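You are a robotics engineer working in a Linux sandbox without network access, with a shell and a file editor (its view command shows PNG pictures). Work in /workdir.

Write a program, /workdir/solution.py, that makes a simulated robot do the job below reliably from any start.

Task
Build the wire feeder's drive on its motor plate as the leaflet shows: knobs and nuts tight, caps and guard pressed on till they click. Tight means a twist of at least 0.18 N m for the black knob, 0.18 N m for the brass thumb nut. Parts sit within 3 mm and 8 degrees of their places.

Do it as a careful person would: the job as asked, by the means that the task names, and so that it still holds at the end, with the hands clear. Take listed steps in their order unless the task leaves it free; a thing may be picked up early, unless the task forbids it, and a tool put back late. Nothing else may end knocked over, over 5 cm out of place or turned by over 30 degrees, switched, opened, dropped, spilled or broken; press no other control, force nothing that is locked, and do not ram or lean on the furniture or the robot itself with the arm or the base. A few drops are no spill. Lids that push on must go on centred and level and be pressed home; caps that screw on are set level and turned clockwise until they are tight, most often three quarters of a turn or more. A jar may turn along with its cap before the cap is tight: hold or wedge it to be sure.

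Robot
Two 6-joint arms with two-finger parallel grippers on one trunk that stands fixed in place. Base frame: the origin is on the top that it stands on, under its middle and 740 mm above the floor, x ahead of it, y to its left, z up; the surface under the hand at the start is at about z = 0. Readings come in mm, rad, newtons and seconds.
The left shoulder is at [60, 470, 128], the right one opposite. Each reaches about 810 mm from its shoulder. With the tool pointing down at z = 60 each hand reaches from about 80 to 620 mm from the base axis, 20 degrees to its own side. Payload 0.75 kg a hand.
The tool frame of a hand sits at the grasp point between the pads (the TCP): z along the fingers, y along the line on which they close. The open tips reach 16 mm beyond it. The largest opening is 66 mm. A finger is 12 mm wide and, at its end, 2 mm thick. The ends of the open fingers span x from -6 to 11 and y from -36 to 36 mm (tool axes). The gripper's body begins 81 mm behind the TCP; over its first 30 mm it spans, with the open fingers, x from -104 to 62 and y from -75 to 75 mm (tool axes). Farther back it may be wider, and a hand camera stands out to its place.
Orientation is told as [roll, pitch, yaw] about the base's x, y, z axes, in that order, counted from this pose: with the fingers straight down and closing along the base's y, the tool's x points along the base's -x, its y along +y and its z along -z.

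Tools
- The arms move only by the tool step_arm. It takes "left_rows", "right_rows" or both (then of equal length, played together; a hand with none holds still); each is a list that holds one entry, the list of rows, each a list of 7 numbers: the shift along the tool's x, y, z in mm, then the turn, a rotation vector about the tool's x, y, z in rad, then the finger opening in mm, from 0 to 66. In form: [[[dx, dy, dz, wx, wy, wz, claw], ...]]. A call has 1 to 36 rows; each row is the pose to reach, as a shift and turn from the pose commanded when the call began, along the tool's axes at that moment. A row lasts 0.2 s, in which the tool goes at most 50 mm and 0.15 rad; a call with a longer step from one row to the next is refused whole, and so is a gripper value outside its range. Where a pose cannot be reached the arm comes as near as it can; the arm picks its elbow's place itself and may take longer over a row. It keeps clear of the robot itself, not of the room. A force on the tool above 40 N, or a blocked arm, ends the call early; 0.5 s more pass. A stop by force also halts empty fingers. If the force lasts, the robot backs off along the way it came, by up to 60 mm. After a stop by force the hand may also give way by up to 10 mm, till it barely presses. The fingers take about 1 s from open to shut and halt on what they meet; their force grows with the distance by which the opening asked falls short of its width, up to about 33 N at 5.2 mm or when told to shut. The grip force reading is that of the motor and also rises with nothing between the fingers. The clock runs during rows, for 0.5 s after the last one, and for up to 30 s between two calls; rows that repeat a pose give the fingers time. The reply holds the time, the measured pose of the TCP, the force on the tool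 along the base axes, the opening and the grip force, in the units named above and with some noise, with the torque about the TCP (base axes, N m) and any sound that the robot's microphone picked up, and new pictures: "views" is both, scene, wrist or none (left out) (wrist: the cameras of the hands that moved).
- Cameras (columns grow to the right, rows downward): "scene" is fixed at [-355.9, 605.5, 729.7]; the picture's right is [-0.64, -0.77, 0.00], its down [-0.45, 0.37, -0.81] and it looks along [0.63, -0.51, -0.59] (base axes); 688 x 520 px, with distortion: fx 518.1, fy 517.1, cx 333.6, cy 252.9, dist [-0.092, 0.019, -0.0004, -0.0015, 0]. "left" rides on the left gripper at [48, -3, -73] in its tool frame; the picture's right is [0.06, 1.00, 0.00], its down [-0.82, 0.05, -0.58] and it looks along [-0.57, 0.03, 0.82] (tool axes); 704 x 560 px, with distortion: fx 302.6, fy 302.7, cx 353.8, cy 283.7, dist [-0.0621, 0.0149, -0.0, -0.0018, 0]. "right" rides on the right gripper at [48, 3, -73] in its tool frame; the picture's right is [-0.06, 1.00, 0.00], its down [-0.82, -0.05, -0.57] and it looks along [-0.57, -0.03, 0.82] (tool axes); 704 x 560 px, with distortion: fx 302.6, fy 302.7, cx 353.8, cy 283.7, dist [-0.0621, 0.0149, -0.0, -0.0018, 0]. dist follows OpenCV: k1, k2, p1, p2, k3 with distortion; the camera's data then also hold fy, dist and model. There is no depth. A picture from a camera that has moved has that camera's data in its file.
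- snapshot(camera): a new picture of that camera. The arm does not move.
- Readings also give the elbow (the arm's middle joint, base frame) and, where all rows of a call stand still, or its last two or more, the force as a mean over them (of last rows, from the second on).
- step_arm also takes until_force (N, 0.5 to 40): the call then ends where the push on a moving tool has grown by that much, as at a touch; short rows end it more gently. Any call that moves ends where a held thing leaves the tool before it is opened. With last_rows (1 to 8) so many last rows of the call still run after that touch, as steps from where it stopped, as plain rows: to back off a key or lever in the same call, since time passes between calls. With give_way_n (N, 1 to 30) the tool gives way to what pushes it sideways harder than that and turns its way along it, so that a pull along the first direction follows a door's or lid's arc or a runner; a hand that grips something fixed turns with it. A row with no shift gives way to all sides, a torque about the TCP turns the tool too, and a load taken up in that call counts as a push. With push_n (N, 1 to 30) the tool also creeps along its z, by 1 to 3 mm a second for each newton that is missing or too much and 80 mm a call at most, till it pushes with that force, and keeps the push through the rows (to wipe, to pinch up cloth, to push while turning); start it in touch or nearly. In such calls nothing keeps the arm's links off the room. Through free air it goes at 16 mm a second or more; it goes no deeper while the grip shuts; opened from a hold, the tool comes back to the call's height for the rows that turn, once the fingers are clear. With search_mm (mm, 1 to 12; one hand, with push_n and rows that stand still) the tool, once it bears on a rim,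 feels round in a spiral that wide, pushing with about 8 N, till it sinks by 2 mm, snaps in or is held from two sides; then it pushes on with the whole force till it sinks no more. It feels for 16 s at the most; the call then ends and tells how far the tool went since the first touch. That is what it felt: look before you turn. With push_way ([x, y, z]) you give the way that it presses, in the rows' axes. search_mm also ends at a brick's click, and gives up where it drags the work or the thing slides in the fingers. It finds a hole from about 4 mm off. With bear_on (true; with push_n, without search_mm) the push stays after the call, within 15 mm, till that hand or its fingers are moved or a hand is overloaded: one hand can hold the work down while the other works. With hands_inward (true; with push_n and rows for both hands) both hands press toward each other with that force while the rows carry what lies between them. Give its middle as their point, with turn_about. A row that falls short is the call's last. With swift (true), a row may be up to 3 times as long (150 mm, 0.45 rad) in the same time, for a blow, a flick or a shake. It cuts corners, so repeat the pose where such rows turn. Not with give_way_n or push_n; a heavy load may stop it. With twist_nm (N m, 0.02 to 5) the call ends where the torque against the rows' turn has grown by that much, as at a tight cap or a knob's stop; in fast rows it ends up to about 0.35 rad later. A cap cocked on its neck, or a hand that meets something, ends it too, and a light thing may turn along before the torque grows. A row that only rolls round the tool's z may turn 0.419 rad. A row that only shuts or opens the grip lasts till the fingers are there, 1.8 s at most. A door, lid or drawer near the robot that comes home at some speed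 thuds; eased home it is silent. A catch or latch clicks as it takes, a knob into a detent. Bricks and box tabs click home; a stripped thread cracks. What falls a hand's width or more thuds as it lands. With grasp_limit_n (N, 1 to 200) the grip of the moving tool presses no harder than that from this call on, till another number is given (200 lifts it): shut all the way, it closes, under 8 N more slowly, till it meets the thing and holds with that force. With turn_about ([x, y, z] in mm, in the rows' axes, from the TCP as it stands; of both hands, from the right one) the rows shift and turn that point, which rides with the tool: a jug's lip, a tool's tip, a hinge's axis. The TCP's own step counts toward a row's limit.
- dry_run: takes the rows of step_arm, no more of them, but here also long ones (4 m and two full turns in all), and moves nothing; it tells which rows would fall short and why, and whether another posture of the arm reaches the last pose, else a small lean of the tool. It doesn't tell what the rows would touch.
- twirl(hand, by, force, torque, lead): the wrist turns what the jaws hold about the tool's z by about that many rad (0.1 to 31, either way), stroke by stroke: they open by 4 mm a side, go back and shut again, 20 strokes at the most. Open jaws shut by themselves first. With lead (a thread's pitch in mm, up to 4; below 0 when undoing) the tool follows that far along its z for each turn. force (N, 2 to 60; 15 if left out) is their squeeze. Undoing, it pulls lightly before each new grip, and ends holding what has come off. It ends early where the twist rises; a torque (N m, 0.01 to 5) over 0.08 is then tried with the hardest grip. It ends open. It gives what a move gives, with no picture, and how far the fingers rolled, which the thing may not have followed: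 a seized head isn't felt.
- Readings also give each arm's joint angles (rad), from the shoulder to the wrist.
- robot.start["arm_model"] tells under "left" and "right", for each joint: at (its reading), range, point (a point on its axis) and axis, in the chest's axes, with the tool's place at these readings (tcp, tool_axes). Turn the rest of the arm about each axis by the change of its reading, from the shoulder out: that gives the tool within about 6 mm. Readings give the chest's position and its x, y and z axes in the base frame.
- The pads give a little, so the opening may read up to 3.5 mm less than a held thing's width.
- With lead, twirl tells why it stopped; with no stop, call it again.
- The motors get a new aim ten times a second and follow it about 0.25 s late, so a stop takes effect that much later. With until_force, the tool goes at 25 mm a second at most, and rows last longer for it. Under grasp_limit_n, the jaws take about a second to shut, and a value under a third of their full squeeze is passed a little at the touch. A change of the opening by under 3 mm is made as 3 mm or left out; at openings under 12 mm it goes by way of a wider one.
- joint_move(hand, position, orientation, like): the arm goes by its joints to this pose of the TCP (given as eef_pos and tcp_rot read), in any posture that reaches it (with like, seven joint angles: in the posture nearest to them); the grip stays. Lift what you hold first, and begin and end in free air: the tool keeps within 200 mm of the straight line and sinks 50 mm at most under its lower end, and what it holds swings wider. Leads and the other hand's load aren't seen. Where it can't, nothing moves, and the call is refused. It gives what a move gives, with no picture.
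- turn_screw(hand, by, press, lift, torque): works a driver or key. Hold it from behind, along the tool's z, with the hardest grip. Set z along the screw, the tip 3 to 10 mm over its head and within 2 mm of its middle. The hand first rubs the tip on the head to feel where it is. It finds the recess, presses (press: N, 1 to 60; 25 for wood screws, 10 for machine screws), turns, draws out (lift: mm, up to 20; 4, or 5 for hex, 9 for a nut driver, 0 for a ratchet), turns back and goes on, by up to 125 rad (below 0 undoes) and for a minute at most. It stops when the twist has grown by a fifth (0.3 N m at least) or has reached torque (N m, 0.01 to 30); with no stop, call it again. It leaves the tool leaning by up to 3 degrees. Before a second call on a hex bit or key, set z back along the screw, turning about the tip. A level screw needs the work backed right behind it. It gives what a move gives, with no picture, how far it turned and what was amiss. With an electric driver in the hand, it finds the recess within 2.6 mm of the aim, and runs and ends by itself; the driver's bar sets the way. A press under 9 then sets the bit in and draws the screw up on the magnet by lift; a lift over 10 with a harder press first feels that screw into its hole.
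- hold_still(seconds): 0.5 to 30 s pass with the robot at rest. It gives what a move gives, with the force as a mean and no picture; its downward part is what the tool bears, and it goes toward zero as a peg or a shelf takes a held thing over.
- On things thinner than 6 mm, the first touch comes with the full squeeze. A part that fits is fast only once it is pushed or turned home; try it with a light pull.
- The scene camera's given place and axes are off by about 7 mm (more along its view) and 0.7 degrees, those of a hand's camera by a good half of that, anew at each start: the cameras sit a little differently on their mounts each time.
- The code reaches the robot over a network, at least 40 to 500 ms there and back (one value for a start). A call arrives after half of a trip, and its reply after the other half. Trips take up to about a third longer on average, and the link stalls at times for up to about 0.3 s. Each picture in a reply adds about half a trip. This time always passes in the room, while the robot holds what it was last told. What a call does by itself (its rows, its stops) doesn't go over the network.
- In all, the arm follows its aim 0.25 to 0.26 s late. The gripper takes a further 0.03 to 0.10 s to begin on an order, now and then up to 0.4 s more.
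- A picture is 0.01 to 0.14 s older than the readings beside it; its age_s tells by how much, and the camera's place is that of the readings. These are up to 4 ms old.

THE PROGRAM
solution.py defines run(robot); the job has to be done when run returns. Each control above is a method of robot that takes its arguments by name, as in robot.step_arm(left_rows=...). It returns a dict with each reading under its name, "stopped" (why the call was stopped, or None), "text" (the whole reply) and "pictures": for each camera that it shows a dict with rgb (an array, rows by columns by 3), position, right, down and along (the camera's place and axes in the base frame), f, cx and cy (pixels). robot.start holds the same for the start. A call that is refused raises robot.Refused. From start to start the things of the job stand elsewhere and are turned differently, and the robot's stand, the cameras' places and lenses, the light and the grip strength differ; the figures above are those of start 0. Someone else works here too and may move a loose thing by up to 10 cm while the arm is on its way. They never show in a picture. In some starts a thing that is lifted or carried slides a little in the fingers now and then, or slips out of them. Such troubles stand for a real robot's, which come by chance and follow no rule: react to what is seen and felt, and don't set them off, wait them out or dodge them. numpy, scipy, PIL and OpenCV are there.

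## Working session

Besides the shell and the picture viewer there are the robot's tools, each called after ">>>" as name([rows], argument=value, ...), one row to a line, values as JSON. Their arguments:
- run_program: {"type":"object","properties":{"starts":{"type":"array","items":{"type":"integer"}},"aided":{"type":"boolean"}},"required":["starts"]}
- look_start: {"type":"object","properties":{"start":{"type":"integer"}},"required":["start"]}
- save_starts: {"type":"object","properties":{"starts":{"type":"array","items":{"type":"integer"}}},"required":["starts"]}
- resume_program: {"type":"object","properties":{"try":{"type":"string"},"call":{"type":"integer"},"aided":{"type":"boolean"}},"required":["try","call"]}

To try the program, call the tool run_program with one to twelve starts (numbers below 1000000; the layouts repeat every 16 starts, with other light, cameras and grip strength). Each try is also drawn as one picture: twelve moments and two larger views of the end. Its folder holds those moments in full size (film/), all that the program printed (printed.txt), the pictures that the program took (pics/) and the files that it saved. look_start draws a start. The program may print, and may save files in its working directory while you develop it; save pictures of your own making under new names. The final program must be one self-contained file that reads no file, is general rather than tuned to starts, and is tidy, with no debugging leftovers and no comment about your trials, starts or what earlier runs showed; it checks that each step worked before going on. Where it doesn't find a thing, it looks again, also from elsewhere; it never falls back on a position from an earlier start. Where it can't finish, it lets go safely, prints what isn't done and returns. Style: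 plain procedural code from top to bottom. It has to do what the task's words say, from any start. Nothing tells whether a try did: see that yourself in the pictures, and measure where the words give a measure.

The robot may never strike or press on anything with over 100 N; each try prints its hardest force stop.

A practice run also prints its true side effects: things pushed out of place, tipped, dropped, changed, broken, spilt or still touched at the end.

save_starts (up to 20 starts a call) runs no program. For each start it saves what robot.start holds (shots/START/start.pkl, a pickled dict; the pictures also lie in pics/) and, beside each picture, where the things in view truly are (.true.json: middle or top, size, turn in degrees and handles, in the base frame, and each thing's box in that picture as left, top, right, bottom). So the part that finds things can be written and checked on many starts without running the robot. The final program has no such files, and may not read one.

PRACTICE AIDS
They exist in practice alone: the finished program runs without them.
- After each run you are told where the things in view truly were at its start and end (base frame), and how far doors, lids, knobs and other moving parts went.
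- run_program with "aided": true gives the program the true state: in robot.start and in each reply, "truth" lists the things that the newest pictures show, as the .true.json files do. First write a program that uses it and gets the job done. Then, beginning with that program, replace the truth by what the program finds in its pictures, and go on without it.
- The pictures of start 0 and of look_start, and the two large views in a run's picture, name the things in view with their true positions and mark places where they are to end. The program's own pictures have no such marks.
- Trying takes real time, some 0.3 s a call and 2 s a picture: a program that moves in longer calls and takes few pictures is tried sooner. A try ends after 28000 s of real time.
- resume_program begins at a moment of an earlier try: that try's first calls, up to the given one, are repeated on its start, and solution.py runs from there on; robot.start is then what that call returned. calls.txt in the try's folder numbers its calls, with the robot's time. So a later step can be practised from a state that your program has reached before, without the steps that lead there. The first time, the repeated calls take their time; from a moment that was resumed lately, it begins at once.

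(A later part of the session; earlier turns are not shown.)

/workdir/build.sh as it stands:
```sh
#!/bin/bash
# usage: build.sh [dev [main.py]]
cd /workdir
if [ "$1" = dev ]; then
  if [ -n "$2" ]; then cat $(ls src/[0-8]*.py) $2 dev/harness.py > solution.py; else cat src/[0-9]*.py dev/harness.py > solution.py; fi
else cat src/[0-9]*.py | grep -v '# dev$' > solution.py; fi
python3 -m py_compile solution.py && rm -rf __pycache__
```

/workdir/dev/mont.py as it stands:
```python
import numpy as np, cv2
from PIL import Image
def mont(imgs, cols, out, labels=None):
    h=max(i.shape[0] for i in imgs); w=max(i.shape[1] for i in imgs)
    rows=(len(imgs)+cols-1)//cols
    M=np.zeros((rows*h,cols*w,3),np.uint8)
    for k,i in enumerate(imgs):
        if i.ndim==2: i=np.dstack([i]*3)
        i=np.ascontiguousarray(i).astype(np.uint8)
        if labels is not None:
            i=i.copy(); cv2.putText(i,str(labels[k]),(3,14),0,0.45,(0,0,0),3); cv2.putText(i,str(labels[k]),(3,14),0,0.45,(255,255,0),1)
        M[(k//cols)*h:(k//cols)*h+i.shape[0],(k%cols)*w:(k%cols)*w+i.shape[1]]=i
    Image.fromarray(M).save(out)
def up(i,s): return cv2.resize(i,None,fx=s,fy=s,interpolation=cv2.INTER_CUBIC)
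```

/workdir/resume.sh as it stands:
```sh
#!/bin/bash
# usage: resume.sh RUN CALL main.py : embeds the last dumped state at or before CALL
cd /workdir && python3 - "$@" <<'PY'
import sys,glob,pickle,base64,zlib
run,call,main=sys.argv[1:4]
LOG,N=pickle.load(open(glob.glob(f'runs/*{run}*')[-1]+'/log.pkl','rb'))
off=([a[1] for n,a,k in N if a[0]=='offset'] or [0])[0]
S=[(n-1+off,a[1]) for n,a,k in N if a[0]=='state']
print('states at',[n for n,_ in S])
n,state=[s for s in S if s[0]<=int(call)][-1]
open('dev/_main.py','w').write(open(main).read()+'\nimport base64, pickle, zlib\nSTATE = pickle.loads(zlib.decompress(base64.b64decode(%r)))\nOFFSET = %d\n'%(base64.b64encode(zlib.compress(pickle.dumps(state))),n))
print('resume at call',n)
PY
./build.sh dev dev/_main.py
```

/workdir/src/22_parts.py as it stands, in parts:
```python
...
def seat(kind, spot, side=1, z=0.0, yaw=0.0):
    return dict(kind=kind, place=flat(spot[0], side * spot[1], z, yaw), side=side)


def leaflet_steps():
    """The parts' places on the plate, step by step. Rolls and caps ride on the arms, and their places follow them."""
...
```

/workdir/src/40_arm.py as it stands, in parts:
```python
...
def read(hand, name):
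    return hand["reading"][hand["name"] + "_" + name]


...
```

```bash
cd /workdir && cat src/50_calibrate.py src/55_find.py
```

```text
# ---------------------------------------------------------------- finding the plate, and the arms' flaws from it

def see_fingers(view):
    """The tool's pose in the camera's frame as the fingers show it, and how surely; None if they don't show well."""
    end, *roots = finger_solids()
    shape = make_shape(both_fingers([end], view["width"]), hidden=both_fingers(roots, view["width"]), spacing=1.0)
    guess = inverse(view["hand"]["mount"])
    start, _ = shift_shape(view, shape, guess, lattice(12, 12, 12, 1.5), blur=3.0)
    start, _ = shift_shape(view, shape, start, lattice(1.5, 1.5, 1.5, 0.5), blur=1.5)
    place, support, told = fit_shape(view, shape, guess, [5, 5, 5, .006, .006, .006], (4, 3, 2, 1.5, 1.5), (), start)
    return (place, told) if support > 0.6 else None


def whitener(told, noise):
    """Scales a pose's error to standard deviations, given what a picture told and what the arm adds."""
    spread = np.linalg.inv(told + 1e-3 * np.diag(1 / np.square(noise))) + np.diag(np.square(noise))
    return np.linalg.cholesky(np.linalg.inv(spread)).T


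def note_sighting(job, view, plate=None):
    """Keeps what this view shows of the fingers and of the plate (its pose in the camera's frame, and how surely)."""
    sighting = dict(hand=view["hand"], joints=view["joints"])
    fingers = see_fingers(view)
    if fingers:
        job["sightings"].append(dict(sighting, of="fingers", place=fingers[0],
                                     scale=whitener(fingers[1], [.2, .2, .2, .01, .01, .01])))
    if plate:
        job["sightings"].append(dict(sighting, of="plate", place=plate[0],
                                     scale=whitener(plate[1], [.6, .6, .6, .004, .004, .003])))


def calibrate(job):
    """Fits both arms' flaws and the plate's place to all the sightings."""
    hands, count = job["hands"], len(FLAW_DOUBT)

    def misfits(values):
        flaws = dict(zip(hands, values[3:].reshape(2, count) * FLAW_DOUBT))
        plate = job["plate"] @ flat(10 * values[0], 10 * values[1], 0, 0.05 * values[2])
        rows = [0.01 * values[:3], values[3:]]
        for sighting in job["sightings"]:
            own = flaws[sighting["hand"]["name"]]
            if sighting["of"] == "plate":
                expected = inverse(camera_of(sighting, own)) @ plate
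            else:
                expected = inverse(camera_seat(sighting["hand"], own))
            rows.append(sighting["scale"] @ twist_of(inverse(sighting["place"]) @ expected))
        return np.concatenate(rows)

    values = np.r_[0, 0, 0, np.concatenate([hand["flaws"] / FLAW_DOUBT for hand in hands.values()])]
    values = least_squares(misfits, values, max_nfev=6).x
    values = least_squares(misfits, values, loss="cauchy", f_scale=2.5, max_nfev=6).x
    job["plate"] = job["plate"] @ flat(10 * values[0], 10 * values[1], 0, 0.05 * values[2])
    for hand, flaws in zip(hands.values(), values[3:].reshape(2, count) * FLAW_DOUBT):
        hand["flaws"] = flaws


def fit_plate(view, guess, span):
    """Fits the bare plate, which lies up to span mm from the guess (camera frame)."""
    blockers = fingers_in(view, 2.5)
    start, _ = shift_shape(view, PLATE, guess, lattice(span, span, span / 2, 3.0), blockers, blur=3.0)
    return fit_shape(view, PLATE, start, [30, 30, 30, .08, .08, .08], (14, 12, 10, 8, 6, 4, 3, 2, 1.5, 1.5), blockers)


def spot_plate(view):
    """The middle of the largest grey patch of the plate's size, and the fit of the plate to it if that holds."""
    camera, free = camera_of(view), ~hidden_pixels(view, fingers_in(view, 4.0))
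    light, red, blue = np.moveaxis(tints(view, free), 2, 0)
    grey = free & (blue - red > 0.11) & (blue - red < 0.7) & (blue > 0.05) & (np.abs(light) < 0.55)
    grey = cv2.morphologyEx(grey.astype(np.uint8), cv2.MORPH_OPEN, np.ones((7, 7), np.uint8))
    hint = None
    for patch in patches(grey, 1500)[:3]:
        points = on_level(view, camera, patch[::5], PLATE_HEIGHT)
        middle, size, angle = cv2.minAreaRect(points[:, :2].astype(np.float32))
        if max(size) > 270 or min(size) > 170:
            continue
        hint = np.r_[middle, PLATE_HEIGHT] if hint is None else hint
        if max(size) > 160 and min(size) > 95:
            yaw = np.radians(angle + (90 if size[0] > size[1] else 0))
            fits = [fit_plate(view, inverse(camera) @ flat(*middle, PLATE_HEIGHT, yaw + half), 12) for half in (0, np.pi)]
            place, support, told = max(fits, key=lambda fit: fit[1])
            if support > 0.45:
                return hint, (place, told)
    return hint, None


def plate_poses(hand, middle):
    """Tool poses in reach that show the plate's middle from many sides."""
    bearing = np.arctan2(*(middle - hand["shoulder"])[1::-1])
    poses = []
    for distance, yaw, pitch, roll in ((290, 0, -0.15, 0), (200, 0, -0.1, 0), (210, 0.8, -0.1, 0.3), (210, -0.8, -0.1, -0.3),
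                                       (200, -1.7, 0.1, -0.1), (330, 0, -0.65, 0), (190, 0, -0.5, 0),
                                       (240, 0.3, -0.3, -0.4), (200, 1.6, 0.1, 0.15)):
        for outward in np.arange(0, 0.65, 0.1):
            attitude = flat(0, 0, 0, bearing) @ pose(rotation=(0, -outward, 0)) @ upright(0, 0, 0, yaw, pitch, roll)
            tool = aiming(hand, middle, distance, attitude, row=125)
            if joint_room(hand, tool) > 0.05 and tool[2, 3] > 140:
                poses.append(tool)
                break
    return poses


def stow(hand):
    """Lifts the hand and takes it to its own side."""
    here = tool_now(hand)
    if here[2, 3] < 170:
        go(hand, raised(here, 170 - here[2, 3]))
    return go(hand, upright(330, 450 * hand["side"], 200))


def find_plate(job, hand):
    """Looks over the table from several places till the plate shows whole."""
    for x, y in ((260, 60), (380, 100), (150, 130), (300, 300), (450, 300), (150, 300)):
        tool = upright(x, y * hand["side"], 270, 0, -0.1, -0.25 * hand["side"])
        for _ in range(3):
            go(hand, tool, rest=1)
            view = look(hand)
            hint, fit = spot_plate(view)
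            if fit:
                seen = camera_of(view) @ fit[0]
                job["plate"] = flat(*seen[:2, 3], PLATE_HEIGHT, yaw_of(seen))
                note_sighting(job, view, fit)
                calibrate(job)
                return True
            poses = [] if hint is None else plate_poses(hand, hint)
            if not poses:
                break
            tool = poses[0]
    return False


def learn_arm(job, hand):
    """Views the plate from many sides and learns from that where the tool truly is. True if that worked."""
    good = 0
    for tool in plate_poses(hand, job["plate"][:3, 3]):
        go(hand, tool, rest=2)
        view = look(hand)
        place, support, told = fit_plate(view, inverse(camera_of(view)) @ job["plate"], 12 if good > 1 else 45)
        if support > 0.4:
            good += 1
            note_sighting(job, view, (place, told))
            if good <= 2:
                calibrate(job)
    calibrate(job)
    return good >= 4


# ---------------------------------------------------------------- finding the leaflet and the loose parts

def fixtures(job):
    """All that stands on the table but the loose parts, as (shape, pose)."""
    things = [(MAST, np.eye(4)), (PLATE, job["plate"])]
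    things += [(STAND, flat(*hand["shoulder"][:2])) for hand in job["hands"].values()]
    things += [(part["kind"]["shape"], job["plate"] @ part["place"]) for part in job["mounted"]]
    return things + ([] if job["leaflet"] is None else [(LEAFLET, job["leaflet"])])


def limbs(job, looker):
    """The arms as they stand, but for the hand that looks, as (shape, pose)."""
    things = []
    for hand in job["hands"].values():
        joints, tool = joints_now(hand), tool_now(hand)
        upper = pose(hand["shoulder"]) @ hinge(2, joints[0]) @ hinge(1, joints[1])
        things += [(LIMB, upper), (LIMB, upper @ hinge(1, 0, UPPER_ARM) @ hinge(1, joints[2]) @ pose((0, 0, -45)))]
        if hand is not looker:
            things += [(PALM, tool), *((FINGER, place) for place in finger_places(tool, OPEN))]
    return things


def study(job, view):
    """Adds to the view which pixels show the open table, and their colours."""
    view["camera"] = camera_of(view)
    back = inverse(view["camera"])
    view["blockers"] = fingers_in(view, 2.0) + [(shape, back @ place, 2.5) for shape, place in
                                                fixtures(job) + (view.get("limbs") or limbs(job, view["hand"]))]
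    view["free"] = ~hidden_pixels(view, view["blockers"])
    view["shares"] = colour_shares(view, view["free"])
    return view


def spot_leaflet(views):
    """The pose behind the plate at which the leaflet agrees best with all these views, or None."""
    def fit(view, place, reaches):
        seen = inverse(camera_of(view)) @ place
        seen, support, _ = fit_shape(view, LEAFLET, seen, [10, 10, 2, .005, .005, .03], reaches, fingers_in(view, 3.0))
        return flat(*(camera_of(view) @ seen)[:2, 3], 0, yaw_of(camera_of(view) @ seen)), support

    places = []
    for view in sorted(views, key=lambda view: -camera_of(view)[0, 2])[:2]:
        camera = camera_of(view)
        for y in np.arange(-240, 241, 80):
            tries = [shift_shape(view, LEAFLET, inverse(camera) @ flat(540, y, 0, yaw), lattice(90, 42, 0, 6),
                                 fingers_in(view, 3.0), 3.0) for yaw in np.arange(-0.3, 0.31, 0.03)]
            places.append(fit(view, camera @ max(tries, key=lambda found: found[1])[0], (6, 4, 3, 2))[0])
    supports = [sorted(fit(view, place, (6, 4, 2))[1] for view in views) for place in places]
    best = np.argmax(np.sum(supports, 1))
    return places[best] if supports[best][-1] > 0.45 else None


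def silhouette(view, kind, place):
    """Pixels spread over the part (camera frame) and over a ring round it, with the colour due there or 'ring'."""
    coats = sorted(kind["solids"], key=lambda solid: -np.linalg.norm(carry(place, solid[0].mean(0))))
    coats += kind["coats"] if inverse(place)[2, 3] > kind["height"] else ()
    outlines = [pixels(view, carry(place, corners)) for corners, _ in coats]
    spots = np.vstack(outlines)
    step = np.sqrt(np.prod(np.ptp(spots, axis=0)) / 900)
    corner = spots.min(0) - 5 * step
    canvas = np.zeros((np.ptp(spots, axis=0)[::-1] / step + 11).astype(int), np.uint8)
    names = ["ring", *dict.fromkeys(colour for _, colour in coats)]
    for outline, (_, colour) in zip(outlines, coats):
        hull = cv2.convexHull(np.round(16 * (outline - corner) / step).astype(np.int32))
        cv2.fillConvexPoly(canvas, hull, names.index(colour), shift=4)
    gap = cv2.distanceTransform((canvas == 0).astype(np.uint8), cv2.DIST_L2, 3)
    masks = [(gap > 0.9) & (gap < 4.1)] + [canvas == number for number in range(1, len(names))]
    return {name: corner + step * np.argwhere(mask)[::2, ::-1] for name, mask in zip(names, masks)}


def match_colours(view, kind, place, shifts):
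    """The part's pose after the best of these shifts (base frame), how well its colours agree, and its share in view."""
    back = inverse(view["camera"])
    spots, middle = silhouette(view, kind, back @ place), carry(place, kind["middle"])
    moves = pixels(view, carry(back, middle + shifts)) - pixels(view, carry(back, middle))

    def total(image, name):
        return cv2.remap(image, *np.float32(spots[name] + moves[:, None]).transpose(2, 0, 1), cv2.INTER_NEAREST).sum(1)

    colours = [name for name in spots if name != "ring" and len(spots[name])]
    agree = sum(total(view["shares"][name], name) for name in colours)
    shown = sum(total(view["free"].view(np.uint8), name) for name in colours)
    spill = total(view["shares"]["any"], "ring")
    area = sum(len(spots[name]) for name in colours)
    scores = agree / (0.8 * shown + 0.2 * area + 1.5 * spill)
    best = scores.argmax()
    return pose(shifts[best]) @ place, scores[best], shown[best] / area


def colour_peaks(view, kind):
    """The places on the table round which the picture shows much of this kind's colours."""
    grid = np.stack(np.meshgrid(np.arange(-120, 720, 4.0), np.arange(-680, 680, 4.0), 0.0), -1)[:, :, 0]
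    seen = carry(inverse(view["camera"]), grid + (0, 0, kind["middle"][2]))
    spots = pixels(view, seen)
    near = in_frame(view, spots, 0) & (seen[..., 2] > 0.45 * np.linalg.norm(seen, axis=2))
    near &= np.linalg.norm(seen, axis=2) < 3 * view["camera"][2, 3]
    share = np.max([view["shares"][colour] for _, colour in (kind["solids"][0], *kind["coats"])], 0)
    heap = cv2.GaussianBlur(sample(cv2.blur(share, (3, 3)), spots) * near, (0, 0), kind["size"] / 16)
    wide = cv2.GaussianBlur(heap, (0, 0), kind["size"] / 6)
    peaks = grid[(heap == cv2.dilate(heap, np.ones((5, 5)))) & (heap > 0.12) & (heap > 1.5 * wide)]
    return peaks[(peaks[:, 0] < 675) & (np.abs(peaks[:, 1]) < 630)]


def fit_loose(view, kind, place):
    """Fits a part that rests on the table to the edges; gives a record of it with the merit of the fit."""
    back = inverse(view["camera"])
    scale = view["f"] / np.linalg.norm(carry(back, place[:3, 3]))
    reaches = np.maximum(np.array([2.5, 2.0, 1.2, 0.8, 0.6]) * scale, 1.5)
    doubt = [4, 4, 1.5, .008, .008, 0.15 if kind["period"] else 0.001]
    seen, support, _ = fit_shape(view, kind["shape"], back @ place, doubt, reaches, view["blockers"])
    place, colour, shown = match_colours(view, kind, view["camera"] @ seen, np.zeros((1, 3)))
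    return dict(kind=kind, place=place, merit=colour * (0.4 + support), colour=colour, support=support, shown=shown,
                clarity=shown ** 3 * scale)


def spot_parts(view, kinds=KINDS):
    """The loose parts of these kinds that the view shows."""
    found = []
    for kind in kinds:
        shifts = lattice(0.3 * kind["size"], 0.3 * kind["size"], 0, kind["size"] / 30)
        for peak in colour_peaks(view, kind):
            yaws = np.arange(0, kind["period"], np.radians(10)) if kind["period"] else [0.0]
            tries = [match_colours(view, kind, flat(*peak, yaw) @ pose(-kind["middle"] * (1, 1, 0)), shifts) for yaw in yaws]
            tries.sort(key=lambda entry: -entry[1])
            other_way = [entry for entry in tries if abs(yaw_of(inverse(tries[0][0]) @ entry[0])) > 2]
            for place, colour, shown in tries[:1] + other_way[:kind["period"] > 4]:
                if colour > 0.4 and shown > 0.4:
                    found.append(fit_loose(view, kind, place))
    parts = []
    for part in sorted(found, key=lambda part: -part["merit"]):
        if part["merit"] > 0.4 and part["shown"] > 0.55 and not any(same_spot(part, other) for other in parts):
            parts.append(part)
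    return parts


def middle_of(part):
    return carry(part["place"], part["kind"]["middle"])


def same_spot(part, other):
    """Whether two records claim the same room on the table."""
    offset = middle_of(part) - middle_of(other)
    return any((np.abs(offset @ one["place"][:3, :3]) < one["kind"]["half"] + 4)[:2].all() for one in (part, other))


def take_stock(job, view):
    """Brings the list of loose parts up to date with this view. Returns the parts that it shows."""
    found = spot_parts(study(job, view))
    kept = []
    for part in job["loose"]:
        rivals = [other for other in found if same_spot(part, other)]
        seen = carry(inverse(view["camera"]), middle_of(part))
        if rivals:
            if part["clarity"] > 1.5 * max(other["clarity"] for other in rivals):
                kept.append(part)
        elif not in_frame(view, pixels(view, seen)) or not 0 < seen[2] < np.linalg.norm(seen) < 420:
            kept.append(part)
        else:
            _, colour, shown = match_colours(view, part["kind"], part["place"], lattice(8, 8, 0, 2))
            if shown < 0.9 or (colour > 0.4 and view["f"] / np.linalg.norm(seen) < part["clarity"]):
                kept.append(part)
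    job["loose"] = kept + [part for part in found if not any(same_spot(part, other) for other in kept)]
    return found


def survey_views(job, stations):
    """Pictures of the table by each hand from these (x, y, z, yaw, pitch) on its own side."""
    views = []
    for hand in job["hands"].values():
        for x, y, z, yaw, pitch in stations:
            travel(job, hand, upright(x, y * hand["side"], z, yaw * hand["side"], pitch))
            views.append(look(hand))
            views[-1]["limbs"] = limbs(job, hand)
        park(job, hand)
    return views
```

```bash
cd /workdir && cat src/60_handle.py src/65_pick.py src/70_seat.py src/75_plan.py
```

```text
# ---------------------------------------------------------------- moving among the things

def obstacles(job, but=None):
    return fixtures(job) + [(part["kind"]["shape"], part["place"]) for part in job["loose"] if part is not but]


def hand_bodies(tool, width, held=None):
    """The hand and what it holds, as (shape, pose)."""
    bodies = [(PALM, tool), *((FINGER, place) for place in finger_places(tool, width))]
    return bodies + ([(held["kind"]["shape"], tool @ held["place"])] if held else [])


def travel(job, hand, goal, **options):
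    """Takes the hand up, over everything that stands in the way, and down to this pose."""
    here, things = tool_now(hand), obstacles(job)
    width = hand["held"]["kind"]["width"] if hand["held"] else hand["claw"]

    def room(stations):
        joints = [np.clip(joints_for(hand, tool), LOWEST_JOINTS - 0.05, HIGHEST_JOINTS + 0.05) for tool in stations]
        gap = 20.0
        for start, end in zip(joints, joints[1:]):
            for place in [tool_at(hand, start), *arc(hand, start, end, 30.0)]:
                tool = tool_at(hand, plain_joints(hand, place), hand["flaws"])
                gap = clearance(hand_bodies(tool, width, hand["held"]), things, gap)
        return gap

    best = None
    for height in np.arange(max(85, min(here[2, 3], goal[2, 3])), 330, 20):
        start, end = (raised(tool, max(0, height - tool[2, 3])) for tool in (here, goal))
        detour = pose((290, 270 * hand["side"], height), end[:3, :3])
        for stations in ([start, end], [start, detour, end]):
            gap = room(stations)
            if best is None or gap > best[0] + 0.5:
                best = gap, stations
        if best[0] > 19:
            break
    for tool in best[1]:
        if np.abs(tool - here).max() > 1 and np.abs(tool - goal).max() > 1 and not go(hand, tool):
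            return False
    return go(hand, goal, **options)


def park(job, hand):
    hand["claw"] = hand["claw"] if hand["held"] else OPEN
    home = upright(330, 450 * hand["side"], 200)
    return np.linalg.norm(tool_now(hand)[:3, 3] - home[:3, 3]) < 30 or travel(job, hand, home)


def lower(hand, start, goal, step=2.5, rest=1, **options):
    """Moves the tool slowly and straight between two true poses."""
    count = int(np.clip(np.ceil(np.linalg.norm(goal[:3, 3] - start[:3, 3]) / step), 1, 30))
    ends = [tool_at(hand, joints_for(hand, tool)) for tool in (start, goal)]
    change = twist_of(inverse(ends[0]) @ ends[1])
    path = [ends[0] @ pose(share * change[:3], share * change[3:]) for share in np.arange(1, count + 1) / count]
    return not play(hand, path, rest, **options)["stopped"]


def grasp_on(kind, yaw, pitch=0.0, roll=0.0):
    """The tool's pose in the part's frame, with the fingertips at its grip."""
    return pose(kind["grip"]) @ upright(0, 0, 0, yaw, pitch, roll) @ pose((-kind["bite"], 0, -16))


def grasp_yaws(kind):
    return np.radians(np.arange(0, 360, 10)) if kind["closing"] is None else kind["closing"] + np.array([0, np.pi])


def ease(hand, tool):
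    """How comfortably the arm takes this pose and one a little above it; below 0 it can't."""
    return min(joint_room(hand, tool), joint_room(hand, raised(tool, 40)) + 0.05)


def rate(hand, tool, width, things, wanted):
    """How good a grasping pose is: room for the fingers first, then comfort. None if it is out of the question."""
    comfort = ease(hand, tool)
    if comfort < 0.08:
        return None
    gap = clearance(hand_bodies(tool, width), things, wanted)
    return None if gap < -3 else gap - wanted + min(comfort, 0.5) - 0.15 * abs(joints_for(hand, tool)[5])


# ---------------------------------------------------------------- picking a part up and putting it down

def drawn_back(tool, distance):
    return tool @ pose((0, 0, -distance))


def pick_options(job, hand, part, leans=((0, 0),)):
    """The (rating, grasp) with which this hand can take the part, best first."""
    kind, things = part["kind"], obstacles(job, but=part)
    options = []
    for yaw in grasp_yaws(kind):
        for pitch, roll in leans:
            grasp = grasp_on(kind, yaw, pitch, roll)
            rating = rate(hand, part["place"] @ grasp, kind["width"] + 10, things, 7.0)
            if rating is not None:
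                options.append((rating - abs(pitch) - 3 * abs(roll), grasp))
    return sorted(options, key=lambda option: -option[0])


def nearest_twin(place, kind, like):
    """The pose that looks the same as place and is turned most nearly as like."""
    yaw = yaw_of(inverse(place) @ like)
    return place @ flat(0, 0, 0, yaw - wrap(yaw, kind["period"]) if kind["period"] else yaw)


def gripped(kind, place):
    """How a part at this pose (tool frame) lies once the fingers have shut on it."""
    grip, across = carry(place, kind["grip"]), place[1, :3] * (1, 1, 0)
    if kind["closing"] is not None:
        across = across * (np.abs(across) == np.abs(across).max())
    rotation = place[:3, :3] @ turn(np.cross(unit(across), place[1, :3]))
    return pose(grip * (1, 0, 1), rotation) @ pose(-kind["grip"])


def pick(job, hand, part, grasp):
    """Looks at the part from near by and takes it. False if it wasn't as expected or didn't come along."""
    kind, tool = part["kind"], part["place"] @ grasp
    things = obstacles(job, but=part)
    spare = next((spare for spare in (18, 14, 11) if clearance(hand_bodies(tool, kind["width"] + spare), things, 5) > 4), 8)
    hand["claw"] = kind["width"] + spare
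    above = kind["height"] - kind["grip"][2] + 7
    if not travel(job, hand, drawn_back(tool, above + 38), rest=1):
        return False
    again = [other for other in take_stock(job, look(hand)) if other["kind"] is kind and same_spot(part, other)]
    say('pick', kind['name'], hand['name'], middle_of(part), [(middle_of(p), round(p['merit'], 2)) for p in again])  # dev
    if not again:
        return False
    place = nearest_twin(again[0]["place"], kind, part["place"])
    if kind["keyed"] and abs(yaw_of(inverse(part["place"]) @ place)) > 0.3:
        return False
    part = next(other for other in job["loose"] if same_spot(again[0], other))
    for _ in range(3):
        tool = flat(*place[:3, 3], yaw_of(place)) @ grasp
        if clearance(hand_bodies(tool, hand["claw"]), obstacles(job, but=part), 1) < -2:
            return False
        if not (settle(hand, drawn_back(tool, above), 1.0, 3) and lower(hand, drawn_back(tool, above), tool, 4.0)):
            break
        view = study(job, look(hand))
        seen = fit_loose(view, kind, place)
        miss = carry(inverse(tool_now(hand)) @ seen["place"] @ grasp, (0, 0, 0))
        say('  at grip', miss, seen['merit'], seen['support'])  # dev
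        if seen["merit"] < 0.35:
            break
        place = seen["place"]
        if (np.abs(miss) < (2.0, 2.5, 2.5)).all():
            width = set_claw(hand, 0)
            say('  width', width, kind['width'])  # dev
            if abs(width + 1.5 - kind["width"]) < 4:
                job["loose"] = [other for other in job["loose"] if other is not part]
                hand["held"] = dict(kind=kind, place=gripped(kind, inverse(tool_now(hand)) @ place))
                return True
            set_claw(hand, kind["width"] + spare)
        lower(hand, tool, drawn_back(tool, above), 6.0)
    go(hand, drawn_back(tool, above + 38))
    return False


def see_held(view):
    """Fits the held part in the picture and notes how it lies in the hand. Returns the fit's support."""
    hand = view["hand"]
    kind, mount, blockers = hand["held"]["kind"], camera_seat(hand, hand["flaws"]), fingers_in(view)
    guess = inverse(mount) @ hand["held"]["place"]
    closing = np.abs(hand["held"]["place"][1, :3])
    doubt = [1.5, 1.5, 1.5, *(0.006 + 0.03 * closing[:2]), 0.03 if kind["period"] else 0.001]
    start, _ = shift_shape(view, kind["shape"], guess, lattice(3, 3, 3, 0.75), blockers)
    place, support, _ = fit_shape(view, kind["shape"], guess, doubt, (5, 4, 3, 2, 1.5, 1.5), blockers, start)
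    say('  held', twist_of(inverse(guess) @ place) * (1, 1, 1, 57.3, 57.3, 57.3), support)  # dev
    hand["held"]["place"] = mount @ place
    return support


# ---------------------------------------------------------------- putting a part in its place on the plate

def assembly(job, but=None):
    """The plate with the parts on it, as (shape, pose in the plate's frame)."""
    return [(PLATE, np.eye(4))] + [(part["kind"]["shape"], part["place"]) for part in job["mounted"] if part is not but]


def see_plate(job, view, blockers):
    """The plate's pose as this view shows it, and the fit's support."""
    shape, camera = join_shapes(assembly(job)), camera_of(view)
    guess = inverse(camera) @ job["plate"]
    start, _ = shift_shape(view, shape, guess, lattice(4, 4, 2, 1.0), blockers)
    place, support, _ = fit_shape(view, shape, guess, [2, 2, 1.5, .008, .008, .008], (4, 3, 2, 1.5, 1.5), blockers, start)
    say('  plate', twist_of(inverse(guess) @ place) * (1, 1, 1, 57.3, 57.3, 57.3), support)  # dev
    return camera @ place, support


def seat_options(job, hand, seat, grasp):
    """The (rating, pose on the plate) with which this hand can bring a part so held to its seat, best first."""
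    kind, things = seat["kind"], fixtures(job)
    options = []
    for yaw in np.arange(0, 2 * np.pi - 0.01, kind["period"] if kind["keyed"] else np.radians(10)):
        place = seat["place"] @ flat(0, 0, 0, yaw)
        rating = rate(hand, job["plate"] @ place @ grasp, kind["width"] + 6, things, 5.0)
        if rating is not None:
            options.append((rating, place))
    return sorted(options, key=lambda option: -option[0])


def hover_height(job, hand, place):
    """How far over its seat the held part has room on all sides."""
    things = assembly(job)
    for height in np.arange(8, 70, 2.0):
        tool = raised(place, height) @ inverse(hand["held"]["place"])
        if clearance(hand_bodies(tool, hand["held"]["kind"]["width"], hand["held"]), things, 7) > 6:
            break
    return height


def sight_seat(job, hand, place):
    """From one picture: the tool's pose with the held part on its seat, and how far the part is from there."""
    view = look(hand)
    see_held(view)
    held = inverse(camera_seat(hand, hand["flaws"])) @ hand["held"]["place"]
    plate, support = see_plate(job, view, fingers_in(view, 1.5) + [(hand["held"]["kind"]["shape"], held, 1.5)])
    offset = inverse(plate @ place) @ tool_now(hand) @ hand["held"]["place"]
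    say('  offset', twist_of(offset) * (1, 1, 1, 57.3, 57.3, 57.3))  # dev
    if not hand["held"]["kind"]["keyed"]:
        place, offset = place @ flat(0, 0, 0, yaw_of(offset)), flat(0, 0, 0, -yaw_of(offset)) @ offset
    return plate @ place @ inverse(hand["held"]["place"]), offset


def line_up(job, hand, place, height):
    """Brings the held part right over its seat. Returns the tool's pose with the part on the seat."""
    tool = job["plate"] @ place @ inverse(hand["held"]["place"])
    settle(hand, raised(tool, height), 2.0, 1)
    for tries_left in (4, 3, 2, 1, 0):
        tool, offset = sight_seat(job, hand, place)
        ends = carry(offset, hand["held"]["kind"]["ends"]) - hand["held"]["kind"]["ends"]
        if np.linalg.norm(ends[:, :2], axis=1).max() < 0.9 - 0.1 * tries_left or not tries_left:
            return tool
        settle(hand, raised(tool, height), 0.45)


def touch_down(hand, tool, force=7.0):
    """Lowers the hand toward this pose and a little past it, till it bears on something. Returns the height left."""
    left = tool_now(hand)[2, 3] - tool[2, 3]
    lower(hand, raised(tool, left), raised(tool, -3.5), rest=2, until_force=force)
    say('  down', tool_now(hand)[:3, 3] - tool[:3, 3], read(hand, 'contact_force'))  # dev
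    return tool_now(hand)[2, 3] - tool[2, 3]


def back_off(hand, distance):
    """Draws the hand straight back; the first step takes up the joints' friction."""
    tool = tool_now(hand)
    start = tool_at(hand, joints_for(hand, tool) + RUN_IN * (0, 1, 0.5, 0, 0.3, 0), hand["flaws"])
    return lower(hand, start, drawn_back(start, distance), 8.0, rest=0)


def let_go(hand, spare=7.0):
    set_claw(hand, hand["held"]["kind"]["width"] + spare)
    hand["held"] = None
    back_off(hand, 40)


def inspect(job, hand, part):
    """Looks at a part on the plate. Returns its pose in the plate's frame and the fit's support."""
    view, kind = look(hand), part["kind"]
    others = dict(job, mounted=[other for other in job["mounted"] if other is not part])
    back = inverse(camera_of(view))
    plate, _ = see_plate(others, view, fingers_in(view, 1.5) + [(kind["shape"], back @ job["plate"] @ part["place"], 3.0)])
    blockers = fingers_in(view, 1.5) + [(join_shapes(assembly(others)), back @ plate, -0.7)]
    guess = back @ plate @ part["place"]
    yaws = np.arange(0, kind["period"], 0.15) if kind["period"] and not kind["keyed"] else [0]
    start, _ = max((shift_shape(view, kind["shape"], guess @ flat(0, 0, 0, yaw), lattice(0, 0, 12, 0.5) + (0, 0, 10), blockers)
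                    for yaw in yaws), key=lambda found: found[1])
    doubt = [0.4, 0.4, 3.0, 0.02, 0.02, 0.05 if kind["period"] else 0.001]
    place, support, _ = fit_shape(view, kind["shape"], start, doubt, (5, 4, 3, 2, 1.5, 1.5), blockers)
    say('  inspect', kind['name'], twist_of(inverse(guess) @ place) * (1, 1, 1, 57.3, 57.3, 57.3), support)  # dev
    return inverse(back @ plate) @ place, support


# ---------------------------------------------------------------- choosing the hand and the grasp

GOOD_ENOUGH = -4.5
LEANS = [[(0, 0)], [(pitch, roll) for pitch in (-0.2, 0, 0.2) for roll in (-0.1, 0, 0.1)],
         [(pitch, roll) for pitch in (-0.65, -0.4, 0.4, 0.65) for roll in (-0.1, 0, 0.1)]]


def ways_to_seat(job, seat):
    """All (rating, hand, grasp, pose on the plate) for this seat; for a round part the grasp's yaw is of no account."""
    kind, ways = seat["kind"], []
    for hand in job["hands"].values():
        for yaw in grasp_yaws(kind) if kind["keyed"] else [0.0]:
            grasp = grasp_on(kind, yaw)
            ways += [(rating, hand, grasp, place) for rating, place in seat_options(job, hand, seat, grasp)[:1]]
    best = max((way[0] for way in ways), default=0)
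    return [way for way in ways if way[0] > best - 1.5]


def plan_direct(job, part, ways):
    """The best (rating, hand, grasp, pose on the plate) that takes the part from the table to its seat, or None."""
    plans = []
    for rating, hand, grasp, place in ways:
        if part["kind"]["keyed"]:
            first = rate(hand, part["place"] @ grasp, part["kind"]["width"] + 10, obstacles(job, but=part), 7.0)
            plans += [] if first is None else [(rating + first, hand, grasp, place)]
        else:
            plans += [(rating + first, hand, other, place @ grasp @ inverse(other))
                      for first, other in pick_options(job, hand, part)[:1]]
    best = max(plans, key=lambda plan: plan[0], default=None)
    return best if best and best[0] > max(way[0] for way in ways) + GOOD_ENOUGH else None


def free_spots(job, kind, hands, but=None):
    """Places on the table with room for such a part that all these hands reach, best first."""
    spots = lattice(200, 440, 0, 20) + (280, 0, 0)
    reach = np.array([np.linalg.norm((spots - hand["shoulder"])[:, :2], axis=1) for hand in hands])
    within = (reach.max(0) < 570) & (reach.min(0) > 250)
    spots, reach = spots[within], reach.max(0)[within]
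    room = np.full(len(spots), kind["size"] / 2 + 35)
    for shape, place in obstacles(job, but):
        points = carry(inverse(place), spots + (0, 0, 4))
        for body in shape["bodies"]:
            if carry(place, body["corners"])[:, 2].min() < 45:
                under = np.c_[points[:, :2], np.clip(points[:, 2], *np.sort(body["corners"][:, 2])[[0, -1]])]
                room = np.minimum(room, (under @ body["planes"][:, :3].T + body["planes"][:, 3]).max(1))
    merit = room - 0.15 * np.maximum(reach, 480) - 0.01 * np.linalg.norm(spots - job["plate"][:3, 3], axis=1)
    return spots[np.argsort(-merit)]


def plan_shift(job, part, ways):
    """A (hand, grasp, pose on the table) that brings the part to where it can be taken to its seat, or None."""
    kind = part["kind"]
    for leans in LEANS:
        picks = [(rating, hand, grasp) for hand in job["hands"].values()
                 for rating, grasp in pick_options(job, hand, part, leans)[:1]]
        if picks and max(pick[0] for pick in picks) > GOOD_ENOUGH:
            break
    if not picks:
        return None
    _, hand, grasp = max(picks, key=lambda pick: pick[0])
    things, plans = obstacles(job, but=part), []
    others = dict(job, loose=[other for other in job["loose"] if other is not part])
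    for spot in free_spots(job, kind, [hand, max(ways, key=lambda way: way[0])[1]], part)[:40:2]:
        for yaw in np.radians(np.arange(0, 360, 30)):
            place = flat(*spot, yaw) @ pose(-kind["middle"] * (1, 1, 0))
            rating = rate(hand, place @ grasp, kind["width"] + 10, things, 12.0)
            if rating is not None:
                plans.append((rating + clearance([(kind["shape"], place)], things, 15.0) - 15, place))
        if sum(rating > 0 for rating, _ in plans) > 10:
            break
    for _, place in sorted(plans, key=lambda plan: -plan[0])[:25]:
        if plan_direct(others, dict(part, place=place), ways):
            return hand, grasp, place
    return None


def put_down(job, hand, place):
    """Sets the held part down on the table at this pose."""
    kind = hand["held"]["kind"]
    if not travel(job, hand, raised(place, 22) @ inverse(hand["held"]["place"])):
        return False
    see_held(look(hand))
    tool = place @ inverse(hand["held"]["place"])
    settle(hand, raised(tool, 12), 2.0, 1)
    touch_down(hand, raised(tool, -4), 5.0)
    place = tool_now(hand) @ hand["held"]["place"]
    let_go(hand, 14.0)
    job["loose"].append(dict(kind=kind, place=flat(*place[:2, 3], 0, yaw_of(place)), merit=1.0, clarity=0.0))
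    return True
```

```bash
cd /workdir && cat dev/main5.py dev/harness.py dev/core.py dev/show.py dev/det.py; ls runs
```

```text
STATIONS = ((260, 60, 270, 0, -0.75), (380, 290, 300, 0, -0.25), (260, 300, 310, 0, 0), (100, 270, 310, 0, 0.12))
def prepare(robot):
    job = dict(hands={name: new_hand(robot, name) for name in ("left", "right")}, sightings=[], plate=np.eye(4), loose=[], mounted=[], leaflet=None)
    left, right = job["hands"].values()
    for hand in (left, right):
        note_sighting(job, view_of(hand, robot.start["pictures"][hand["name"]]))
    calibrate(job)
    stow(left); stow(right)
    if not find_plate(job, right):
        print('no plate'); return
    for hand in (right, left):
        say('learn', learn_arm(job, hand)); stow(hand)
    views = survey_views(job, STATIONS)
    job["leaflet"] = spot_leaflet(views)
    for view in views: take_stock(job, view)
    say(twist_of(job['plate']), [sum(p['kind'] is k for p in job['loose']) for k in KINDS])
    return job


def fetch(job, seat):
    for attempt in range(6):
        ways = ways_to_seat(job, seat)
        parts = sorted((p for p in job['loose'] if p['kind'] is seat['kind']), key=lambda p: -seat['side'] * p['place'][1, 3])
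        plans = [(plan, p) for p in parts for plan in [plan_direct(job, p, ways)] if plan]
        if plans:
            (rating, hand, grasp, place), part = plans[0]; spot = None
            say('direct', hand['name'], rating, max(w[0] for w in ways))
        else:
            part = parts[0]; hand, grasp, spot = plan_shift(job, part, ways)
            say('shift', hand['name'], twist_of(spot))
        for other in job['hands'].values():
            if other is not hand: park(job, other)
        if pick(job, hand, part, grasp):
            if spot is None: return hand, place
            put_down(job, hand, spot)


def extra(r): return {k: v for k, v in r.items() if not k.startswith(('left_', 'right_', 'chest', 'text', 'pictures', 'truth')) and 'joints allow' not in k}
def run(robot):
    job = restore(robot, STATE) if 'STATE' in globals() else prepare(robot)
    dump(job)
    seats = sum(leaflet_steps(), [])
    for seat in seats[len(job['mounted']):]:
        kind = seat['kind']
        if kind in (PRESSURE_ROLL, CAP):
            arm = next(p for p in job['mounted'] if p['kind'] is ARM and p['side'] == seat['side'])
            seat['place'] = flat(*carry(arm['place'], (ARM_LENGTH, 0, 0))[:2], seat['place'][2, 3])
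        hand, place = fetch(job, seat)
        height = hover_height(job, hand, place)
        if not travel(job, hand, raised(job['plate'] @ place @ inverse(hand['held']['place']), height + 8)): return
        for attempt in range(4):
            tool = line_up(job, hand, place, height)
            left = touch_down(hand, tool)
            sight_seat(job, hand, place)
            if left < 2.5 or seat['kind'] in (KNOB, NUT, CAP, GUARD): break
            back_off(hand, height - left)
        if kind in (KNOB, NUT):
            for k in range(4):
                r = hand['reading'] = robot.twirl(hand=hand['name'], by=12.0, force=15, torque=0.3, lead=1.25)
                say('  twirl', tool_now(hand)[:3, 3] - tool[:3, 3], read(hand, 'width'), extra(r))
                if r['stopped']: break
        if kind in (CAP, GUARD):
            for k in range(8):
                here = tool_now(hand); lower(hand, here, raised(here, -2.5), rest=2)
                say('  press', tool_now(hand)[:3, 3] - tool[:3, 3], read(hand, 'mean force'), extra(hand['reading']))
                if read(hand, 'mean force')[2] > 30: break
            sight_seat(job, hand, place)
        let_go(hand)
        part = dict(seat); job['mounted'].append(part)
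        seen, support = inspect(job, hand, part)
        if kind['period']: part['place'] = flat(*seat['place'][:3, 3], yaw_of(seen))
        if kind is NUT:
            arm = next(p for p in job['mounted'] if p['kind'] is ARM and p['side'] == seat['side'])
            seen, support = inspect(job, hand, arm); arm['place'] = flat(*arm['place'][:3, 3], yaw_of(seen))
        dump(job)
    for hand in job['hands'].values(): park(job, hand)


# ---- development harness (not part of the final program)
import pickle as _pickle, time as _time, traceback as _tb, types as _types
_LOG, _NOTES, _SAID = [], [], []
def note(*a, **k):
    _NOTES.append((len(_LOG), a, k))
def say(*a):
    _SAID.append(' '.join(map(str, ['[%d]' % (len(_LOG) - 1 + globals().get('OFFSET', 0)), *[np.round(x, 2) if isinstance(x, (float, np.ndarray, np.floating)) else x for x in a]])).replace('np.float64', '').replace('array', ''))
def _strip(r):
    r = dict(r)
    if r.get('pictures'): r['pictures'] = {h: {k: (cv2.imencode('.png', v)[1] if k == 'rgb' else v) for k, v in p.items()} for h, p in r['pictures'].items()}
    return r
_run = run
def run(robot):
    np.set_printoptions(suppress=True, precision=2, linewidth=200)
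    proxy = _types.SimpleNamespace(start=robot.start, Refused=robot.Refused)
    _LOG.append(('start', {}, _strip(robot.start)))
    def wrapped(name):
        def call(**kw):
            r = getattr(robot, name)(**kw)
            _LOG.append((name, kw, _strip(r)))
            if r.get('stopped'): say('STOPPED', name, str(r['stopped'])[:150])
            more = [l[:150] for l in r['text'].split('\n') if not l.startswith(('left_', 'right_', 'chest', 't:')) and 'joints allow' not in l and l.strip()]
            if more and not r.get('stopped') or len(more) > 1: say('TEXT', more)
            return r
        return call
    for name in ('step_arm', 'snapshot', 'dry_run', 'twirl', 'hold_still', 'joint_move'):
        setattr(proxy, name, wrapped(name))
    t0 = _time.process_time()
    try:
        _run(proxy)
    except Exception:
        print(_tb.format_exc()[-1500:])
    print('cpu', round(_time.process_time() - t0))
    open('said.txt', 'w').write('\n'.join(_SAID) + '\n')
    _pickle.dump((_LOG, _NOTES), open('log.pkl', 'wb'))
def _plain(job):
    def part(p): return dict(p, kind=p['kind']['name'])
    return dict(plate=job['plate'], leaflet=job['leaflet'], loose=[part(p) for p in job['loose']], mounted=[part(p) for p in job['mounted']],
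                hands={n: dict(flaws=h['flaws'], mount=h['mount'], claw=h['claw'], held=h['held'] and part(h['held'])) for n, h in job['hands'].items()})
def dump(job):
    note('state', _plain(job))
def restore(robot, state):
    note('offset', OFFSET)
    by = {k['name']: k for k in KINDS}
    def part(p): return dict(p, kind=by[p['kind']])
    hands = {}
    for n, h in state['hands'].items():
        side = 1 if n == 'left' else -1
        hands[n] = dict(h, robot=robot, name=n, side=side, reading=robot.start, shoulder=np.array([60.0, 470.0 * side, 128.0]), held=h['held'] and part(h['held']))
    return dict(hands=hands, sightings=[], plate=state['plate'], leaflet=state['leaflet'], loose=[part(p) for p in state['loose']], mounted=[part(p) for p in state['mounted']])
import glob, pickle, sys, time, json, types
def note(*a, **k): pass
def say(*a): print(*[np.round(x, 2) if isinstance(x, (float, np.ndarray, np.floating)) else x for x in a])
for _f in sorted(glob.glob('/workdir/src/[0-9]*.py')):
    exec(compile(open(_f).read(), _f, 'exec'))
from mont import mont, up
np.set_printoptions(suppress=True, precision=2, linewidth=170)
DEG=np.array([1,1,1,57.3,57.3,57.3])
def draw(view, items, box=None, s=3, blockers=(), pad=12):
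    """items: list of (shape, place)"""
    E=[seen_edges(view,sh,pl,blockers) for sh,pl in items]
    U=[pixels(view,carry(pl,e[0])) for (sh,pl),e in zip(items,E)]
    if box is None:
        a=np.vstack(U) if U else []; box=np.r_[a.min(0)-pad,a.max(0)+pad].astype(int) if len(a) else (0,0,704,560)
    x0,y0,x1,y1=max(box[0],0),max(box[1],0),box[2],box[3]
    if s>50: s=s/max(x1-x0,y1-y0)
    im=up(np.ascontiguousarray(np.clip(view['rgb'][y0:y1,x0:x1]*view.get('gain',1),0,255).astype(np.uint8)),s)
    for u,e in zip(U,E):
        for (x,y),w in zip(u,e[2]):
            cv2.circle(im,(int(round((x-x0+0.5)*s-0.5)),int(round((y-y0+0.5)*s-0.5))),1 if s>2.5 else 0,(255,0,255) if w>0.9 else (0,255,255),-1)
    return im
def load(run):
    d=glob.glob(f'/workdir/runs/*{run}*')[-1] if not run.startswith('/') else run
    LOG,NOTES=pickle.load(open(d+'/log.pkl','rb'))
    return LOG,NOTES
def full(r):
    r=dict(r)
    if r.get('pictures'): r['pictures']={h:{k:(cv2.imdecode(v,1) if k=='rgb' else v) for k,v in p.items()} for h,p in r['pictures'].items()}
    return r
def hands_of(LOG,flaws=None):
    rb=types.SimpleNamespace(start=full(LOG[0][2])); H={h:new_hand(rb,h) for h in ('left','right')}
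    for h in flaws or (): H[h]['flaws']=flaws[h]
    return H
def view_at(LOG,i,H):
    r=full(LOG[i][2]); h=[k for k in r['pictures'] if k!='scene'][0]; H[h]['reading']=r
    return view_of(H[h],r['pictures'][h])
def offset_of(N): return ([a[1] for n,a,k in N if a[0]=='offset'] or [0])[0]
def pic(LOG,N,call):
    r=full(LOG[call-offset_of(N)][2]); p=list(r['pictures'].values())[0]['rgb']
    return np.clip(p*(165/max(np.percentile(p[:230],70),10)),0,255).astype(np.uint8)
from core import *
LOG,N=load(sys.argv[1]); calls=list(map(int,sys.argv[2].split(',')))
box=list(map(int,sys.argv[3].split(','))) if len(sys.argv)>3 else (0,0,704,560); s=float(sys.argv[4]) if len(sys.argv)>4 else 1
ims=[up(pic(LOG,N,c)[box[1]:box[3],box[0]:box[2]],s) for c in calls]
mont(ims,max(1,min(len(ims),2100//ims[0].shape[1])),'/workdir/pics/t.png',calls)
from data import *
def views_of(run):
    LOG,N=load(run); jb=N[-1][1]; H=hands_of(LOG,jb[2]); job=dict(hands=H,plate=jb[1],mounted=[],leaflet=None,loose=[]); V=[]
    for n,a,k in N:
        if a[0]=='survey':
            for h in H.values(): h['reading']=LOG[n-1][2]
            v=view_at(LOG,n-1,H); v['limbs']=limbs(job,v['hand']); V.append(v)
    job['leaflet']=spot_leaflet(V)
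    return job,V
if __name__=='__main__':
  for r in RUNS[int(sys.argv[1])::2]:
    T=survey(r)[3]; t0=time.time(); job,V=views_of(r); t1=time.time()
    for v in V: take_stock(job,v)
    out=[]
    for p in job['loose']:
        m=middle_of(p); t=min(T,key=lambda t:np.hypot(*(m[:2]-t['centre'][:2]))); d=np.hypot(*(m[:2]-t['centre'][:2]))
        if not (d<15 and t['name']==p['kind']['name']): out.append((p['kind']['name'],t['name'] if d<15 else '?',m[:2].round().tolist(),round(p['merit'],2),round(p['clarity'],2)))
    print(r,round(t1-t0),round(time.time()-t1),twist_of(job['leaflet'])*DEG,[sum(p['kind'] is k for p in job['loose']) for k in KINDS]); print('   ',str(out).replace('np.float64',''))
002_start1
003_start1
004_start3
005_start3
006_start3
006_start6
007_start0
007_start11
007_start5
007_start8
008_start0
008_start11
008_start14
008_start25
008_start3
008_start7
009_start3
010_start3
011_start3
012_start3
013_start0
```

```bash
cd /workdir && cat dev/data.py; grep -v "plate \[\|held \[" runs/013_start0/said.txt | cut -c1-200; ls runs/013_start0; ls shots | head -40
```

```text
from core import *
RUNS=['008_start3','008_start0','008_start11','008_start7','008_start14','008_start25','007_start5','007_start8']
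BYNAME={k['name']:k for k in KINDS}
def truth_pose(t):
    k=BYNAME.get(t['name'])
    if k is None: return None,None
    c=k['shape']['corners']; mid=(c.min(0)+c.max(0))/2
    return k,flat(t['centre'][0],t['centre'][1],0,np.radians(t['yaw']+(90 if 'guard' in t['name'] else 0)))@pose((-mid[0],-mid[1],0))
def survey(run):
    LOG,N=load(run); job=N[-1][1]; H=hands_of(LOG,job[2])
    V=[view_at(LOG,n-1,H) for n,a,k in N if a[0]=='survey']
    T=[]
    for L in LOG:
        for t in L[2].get('truth') or ():
            if not any(u['name']==t['name'] and u['centre']==t['centre'] for u in T): T.append(t)
    return V,H,job[1],T
[23] learn True
[45] learn True
[67] [272.58 102.06  50.     0.     0.    -0.  ] [2, 1, 1, 2, 1, 1, 2, 2, 3, 2, 2, 1]
[67] direct left 0.99 0.49
[70] pick white gear left [274.57 352.7   10.38] [(([276.87, 353.4 ,  10.42]), (0.7))]
[75]   at grip [ 0.13  1.03 -0.31] 0.53 0.4
[76]   width 14.8 15.2
[81]   offset [-0.26 -1.75 39.25 -0.82 -0.36 -0.25]
[84]   offset [ 0.15 -0.17 39.57 -0.45 -0.16 -0.53]
[85] STOPPED step_arm stopped in row 19 (left hand): the force on the tool changed by as much as was asked; the commanded pose now lies on the row's line, as far along as t
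[85]   down [-0.27 -0.71  0.21] [-2.1, 1.8, 1.4]
[86]   offset [ 0.53 -0.39 -0.29 -0.27 -1.53 -0.63]
[89]   inspect white gear [-0.25 -0.03 -2.61  0.02 -0.01  0.  ] 0.29
[89] shift right [120.     0.     0.     0.     0.     0.52]
[93] pick white gear right [ 195.52 -191.93   10.06] [(([ 198.53, -186.47,   10.69]), (0.55))]
[98]   at grip [0.88 0.14 1.07] 0.44 0.19
[99]   width 14.8 15.2
[105] STOPPED step_arm stopped in row 9 (right hand): the force on the tool changed by as much as was asked; the commanded pose now lies on the row's line, as far along as t
[105]   down [0.11 0.89 3.31] [0.5, 0.2, 0.1]
[107] direct left 0.99 0.49
[114] pick white gear left [119.98   1.03  11.  ] [(([118.51,   1.79,  11.62]), (0.65))]
[119]   at grip [0.77 0.57 2.26] 0.36 0.44
[120]   width 14.4 15.2
[125]   offset [-0.95 -0.68 44.73 -1.39  0.92 -0.43]
[128]   offset [-0.27 -0.3  40.02 -0.    0.   -0.44]
[129] STOPPED step_arm stopped in row 20 (left hand): the force on the tool changed by as much as was asked; the commanded pose now lies on the row's line, as far along as t
[129]   down [-0.26 -0.21  0.23] [-0.8, 1.4, 0.9]
[130]   offset [-0.55 -0.52 -0.52 -1.23  0.07 -0.54]
[133]   inspect white gear [-0.19  0.01 -2.62  0.23  0.14  0.  ] 0.29
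[133] direct left -0.19 -0.69
[136] pick brass pinion left [463.67 466.64   9.74] [(([467.92, 468.11,   9.49]), (0.78))]
[141]   at grip [ 0.27  0.48 -0.03] 0.83 0.54
[142]   width 14.8 14.2
[148]   offset [ 0.19  1.17 24.95 -0.   -0.56  0.06]
[154]   offset [-0.13 -0.56 26.13 -0.08  0.28  0.03]
[155]   down [-0.2   0.17  1.14] [-0.1, 1.7, 5.2]
[156]   offset [ 0.14  0.16  0.87  0.22  0.29 -0.19]
[159]   inspect brass pinion [ 0.01  0.11  0.97 -0.56 -0.22  0.  ] 0.52
[159] shift left [100.   120.     0.     0.     0.     3.14]
[169] pick black middle guide left [29.91 61.43 13.29] []
[169] shift left [100.   120.     0.     0.     0.     3.14]
[173] pick black middle guide left [29.91 61.43 13.29] []
[173] shift left [100.   120.     0.     0.     0.     3.14]
[177] pick black middle guide left [29.91 61.43 13.29] []
[177] shift left [100.   120.     0.     0.     0.     3.14]
[181] pick black middle guide left [29.91 61.43 13.29] []
[181] shift left [100.   120.     0.     0.     0.     3.14]
[185] pick black middle guide left [29.91 61.43 13.29] []
[185] shift left [100.   120.     0.     0.     0.     3.14]
[189] pick black middle guide left [29.91 61.43 13.29] []
calls.txt
film
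film.png
log.pkl
pics
printed.txt
said.txt
solution.py
0
1
10
11
12
13
14
15
2
3
4
5
6
7
8
9
```

View /workdir/start0/pics/000_scene.png

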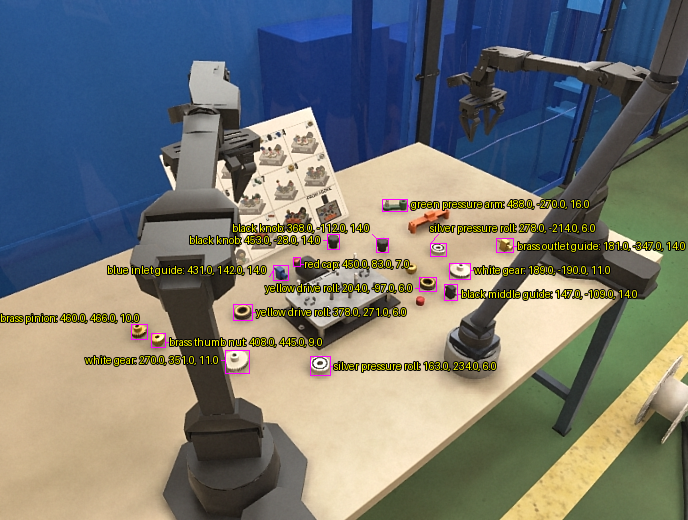

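```bash
cd /workdir && python3 - <<'E'
import re
s=open('src/65_pick.py').read()
s=s.replace("""    if not again:
        return False
""","""    if not again:
        job["loose"] = [other for other in job["loose"] if other is not part]
        return False
""")
open('src/65_pick.py','w').write(s)
s=open('dev/main5.py').read()
s=s.replace("key=lambda p: -seat['side'] * p['place'][1, 3])","key=lambda p: -p['merit'])\n        need = sum(s['kind'] is seat['kind'] for s in sum(leaflet_steps(), [])) - sum(m['kind'] is seat['kind'] for m in job['mounted'])\n        parts = sorted(parts[:need], key=lambda p: -seat['side'] * p['place'][1, 3])")
open('dev/main5.py','w').write(s)
E
./resume.sh 013_start0 159 dev/main5.py; tail -3 runs/013_start0/calls.txt; cat runs/013_start0/printed.txt | tail -5
```

```text
states at [67, 89, 133, 159]
resume at call 159
187 447.1 s step_arm
188 448.5 s step_arm
189 449.5 s step_arm
    hand, place = fetch(job, seat)
    ^^^^^^^^^^^
TypeError: cannot unpack non-iterable NoneType object

cpu 50
```

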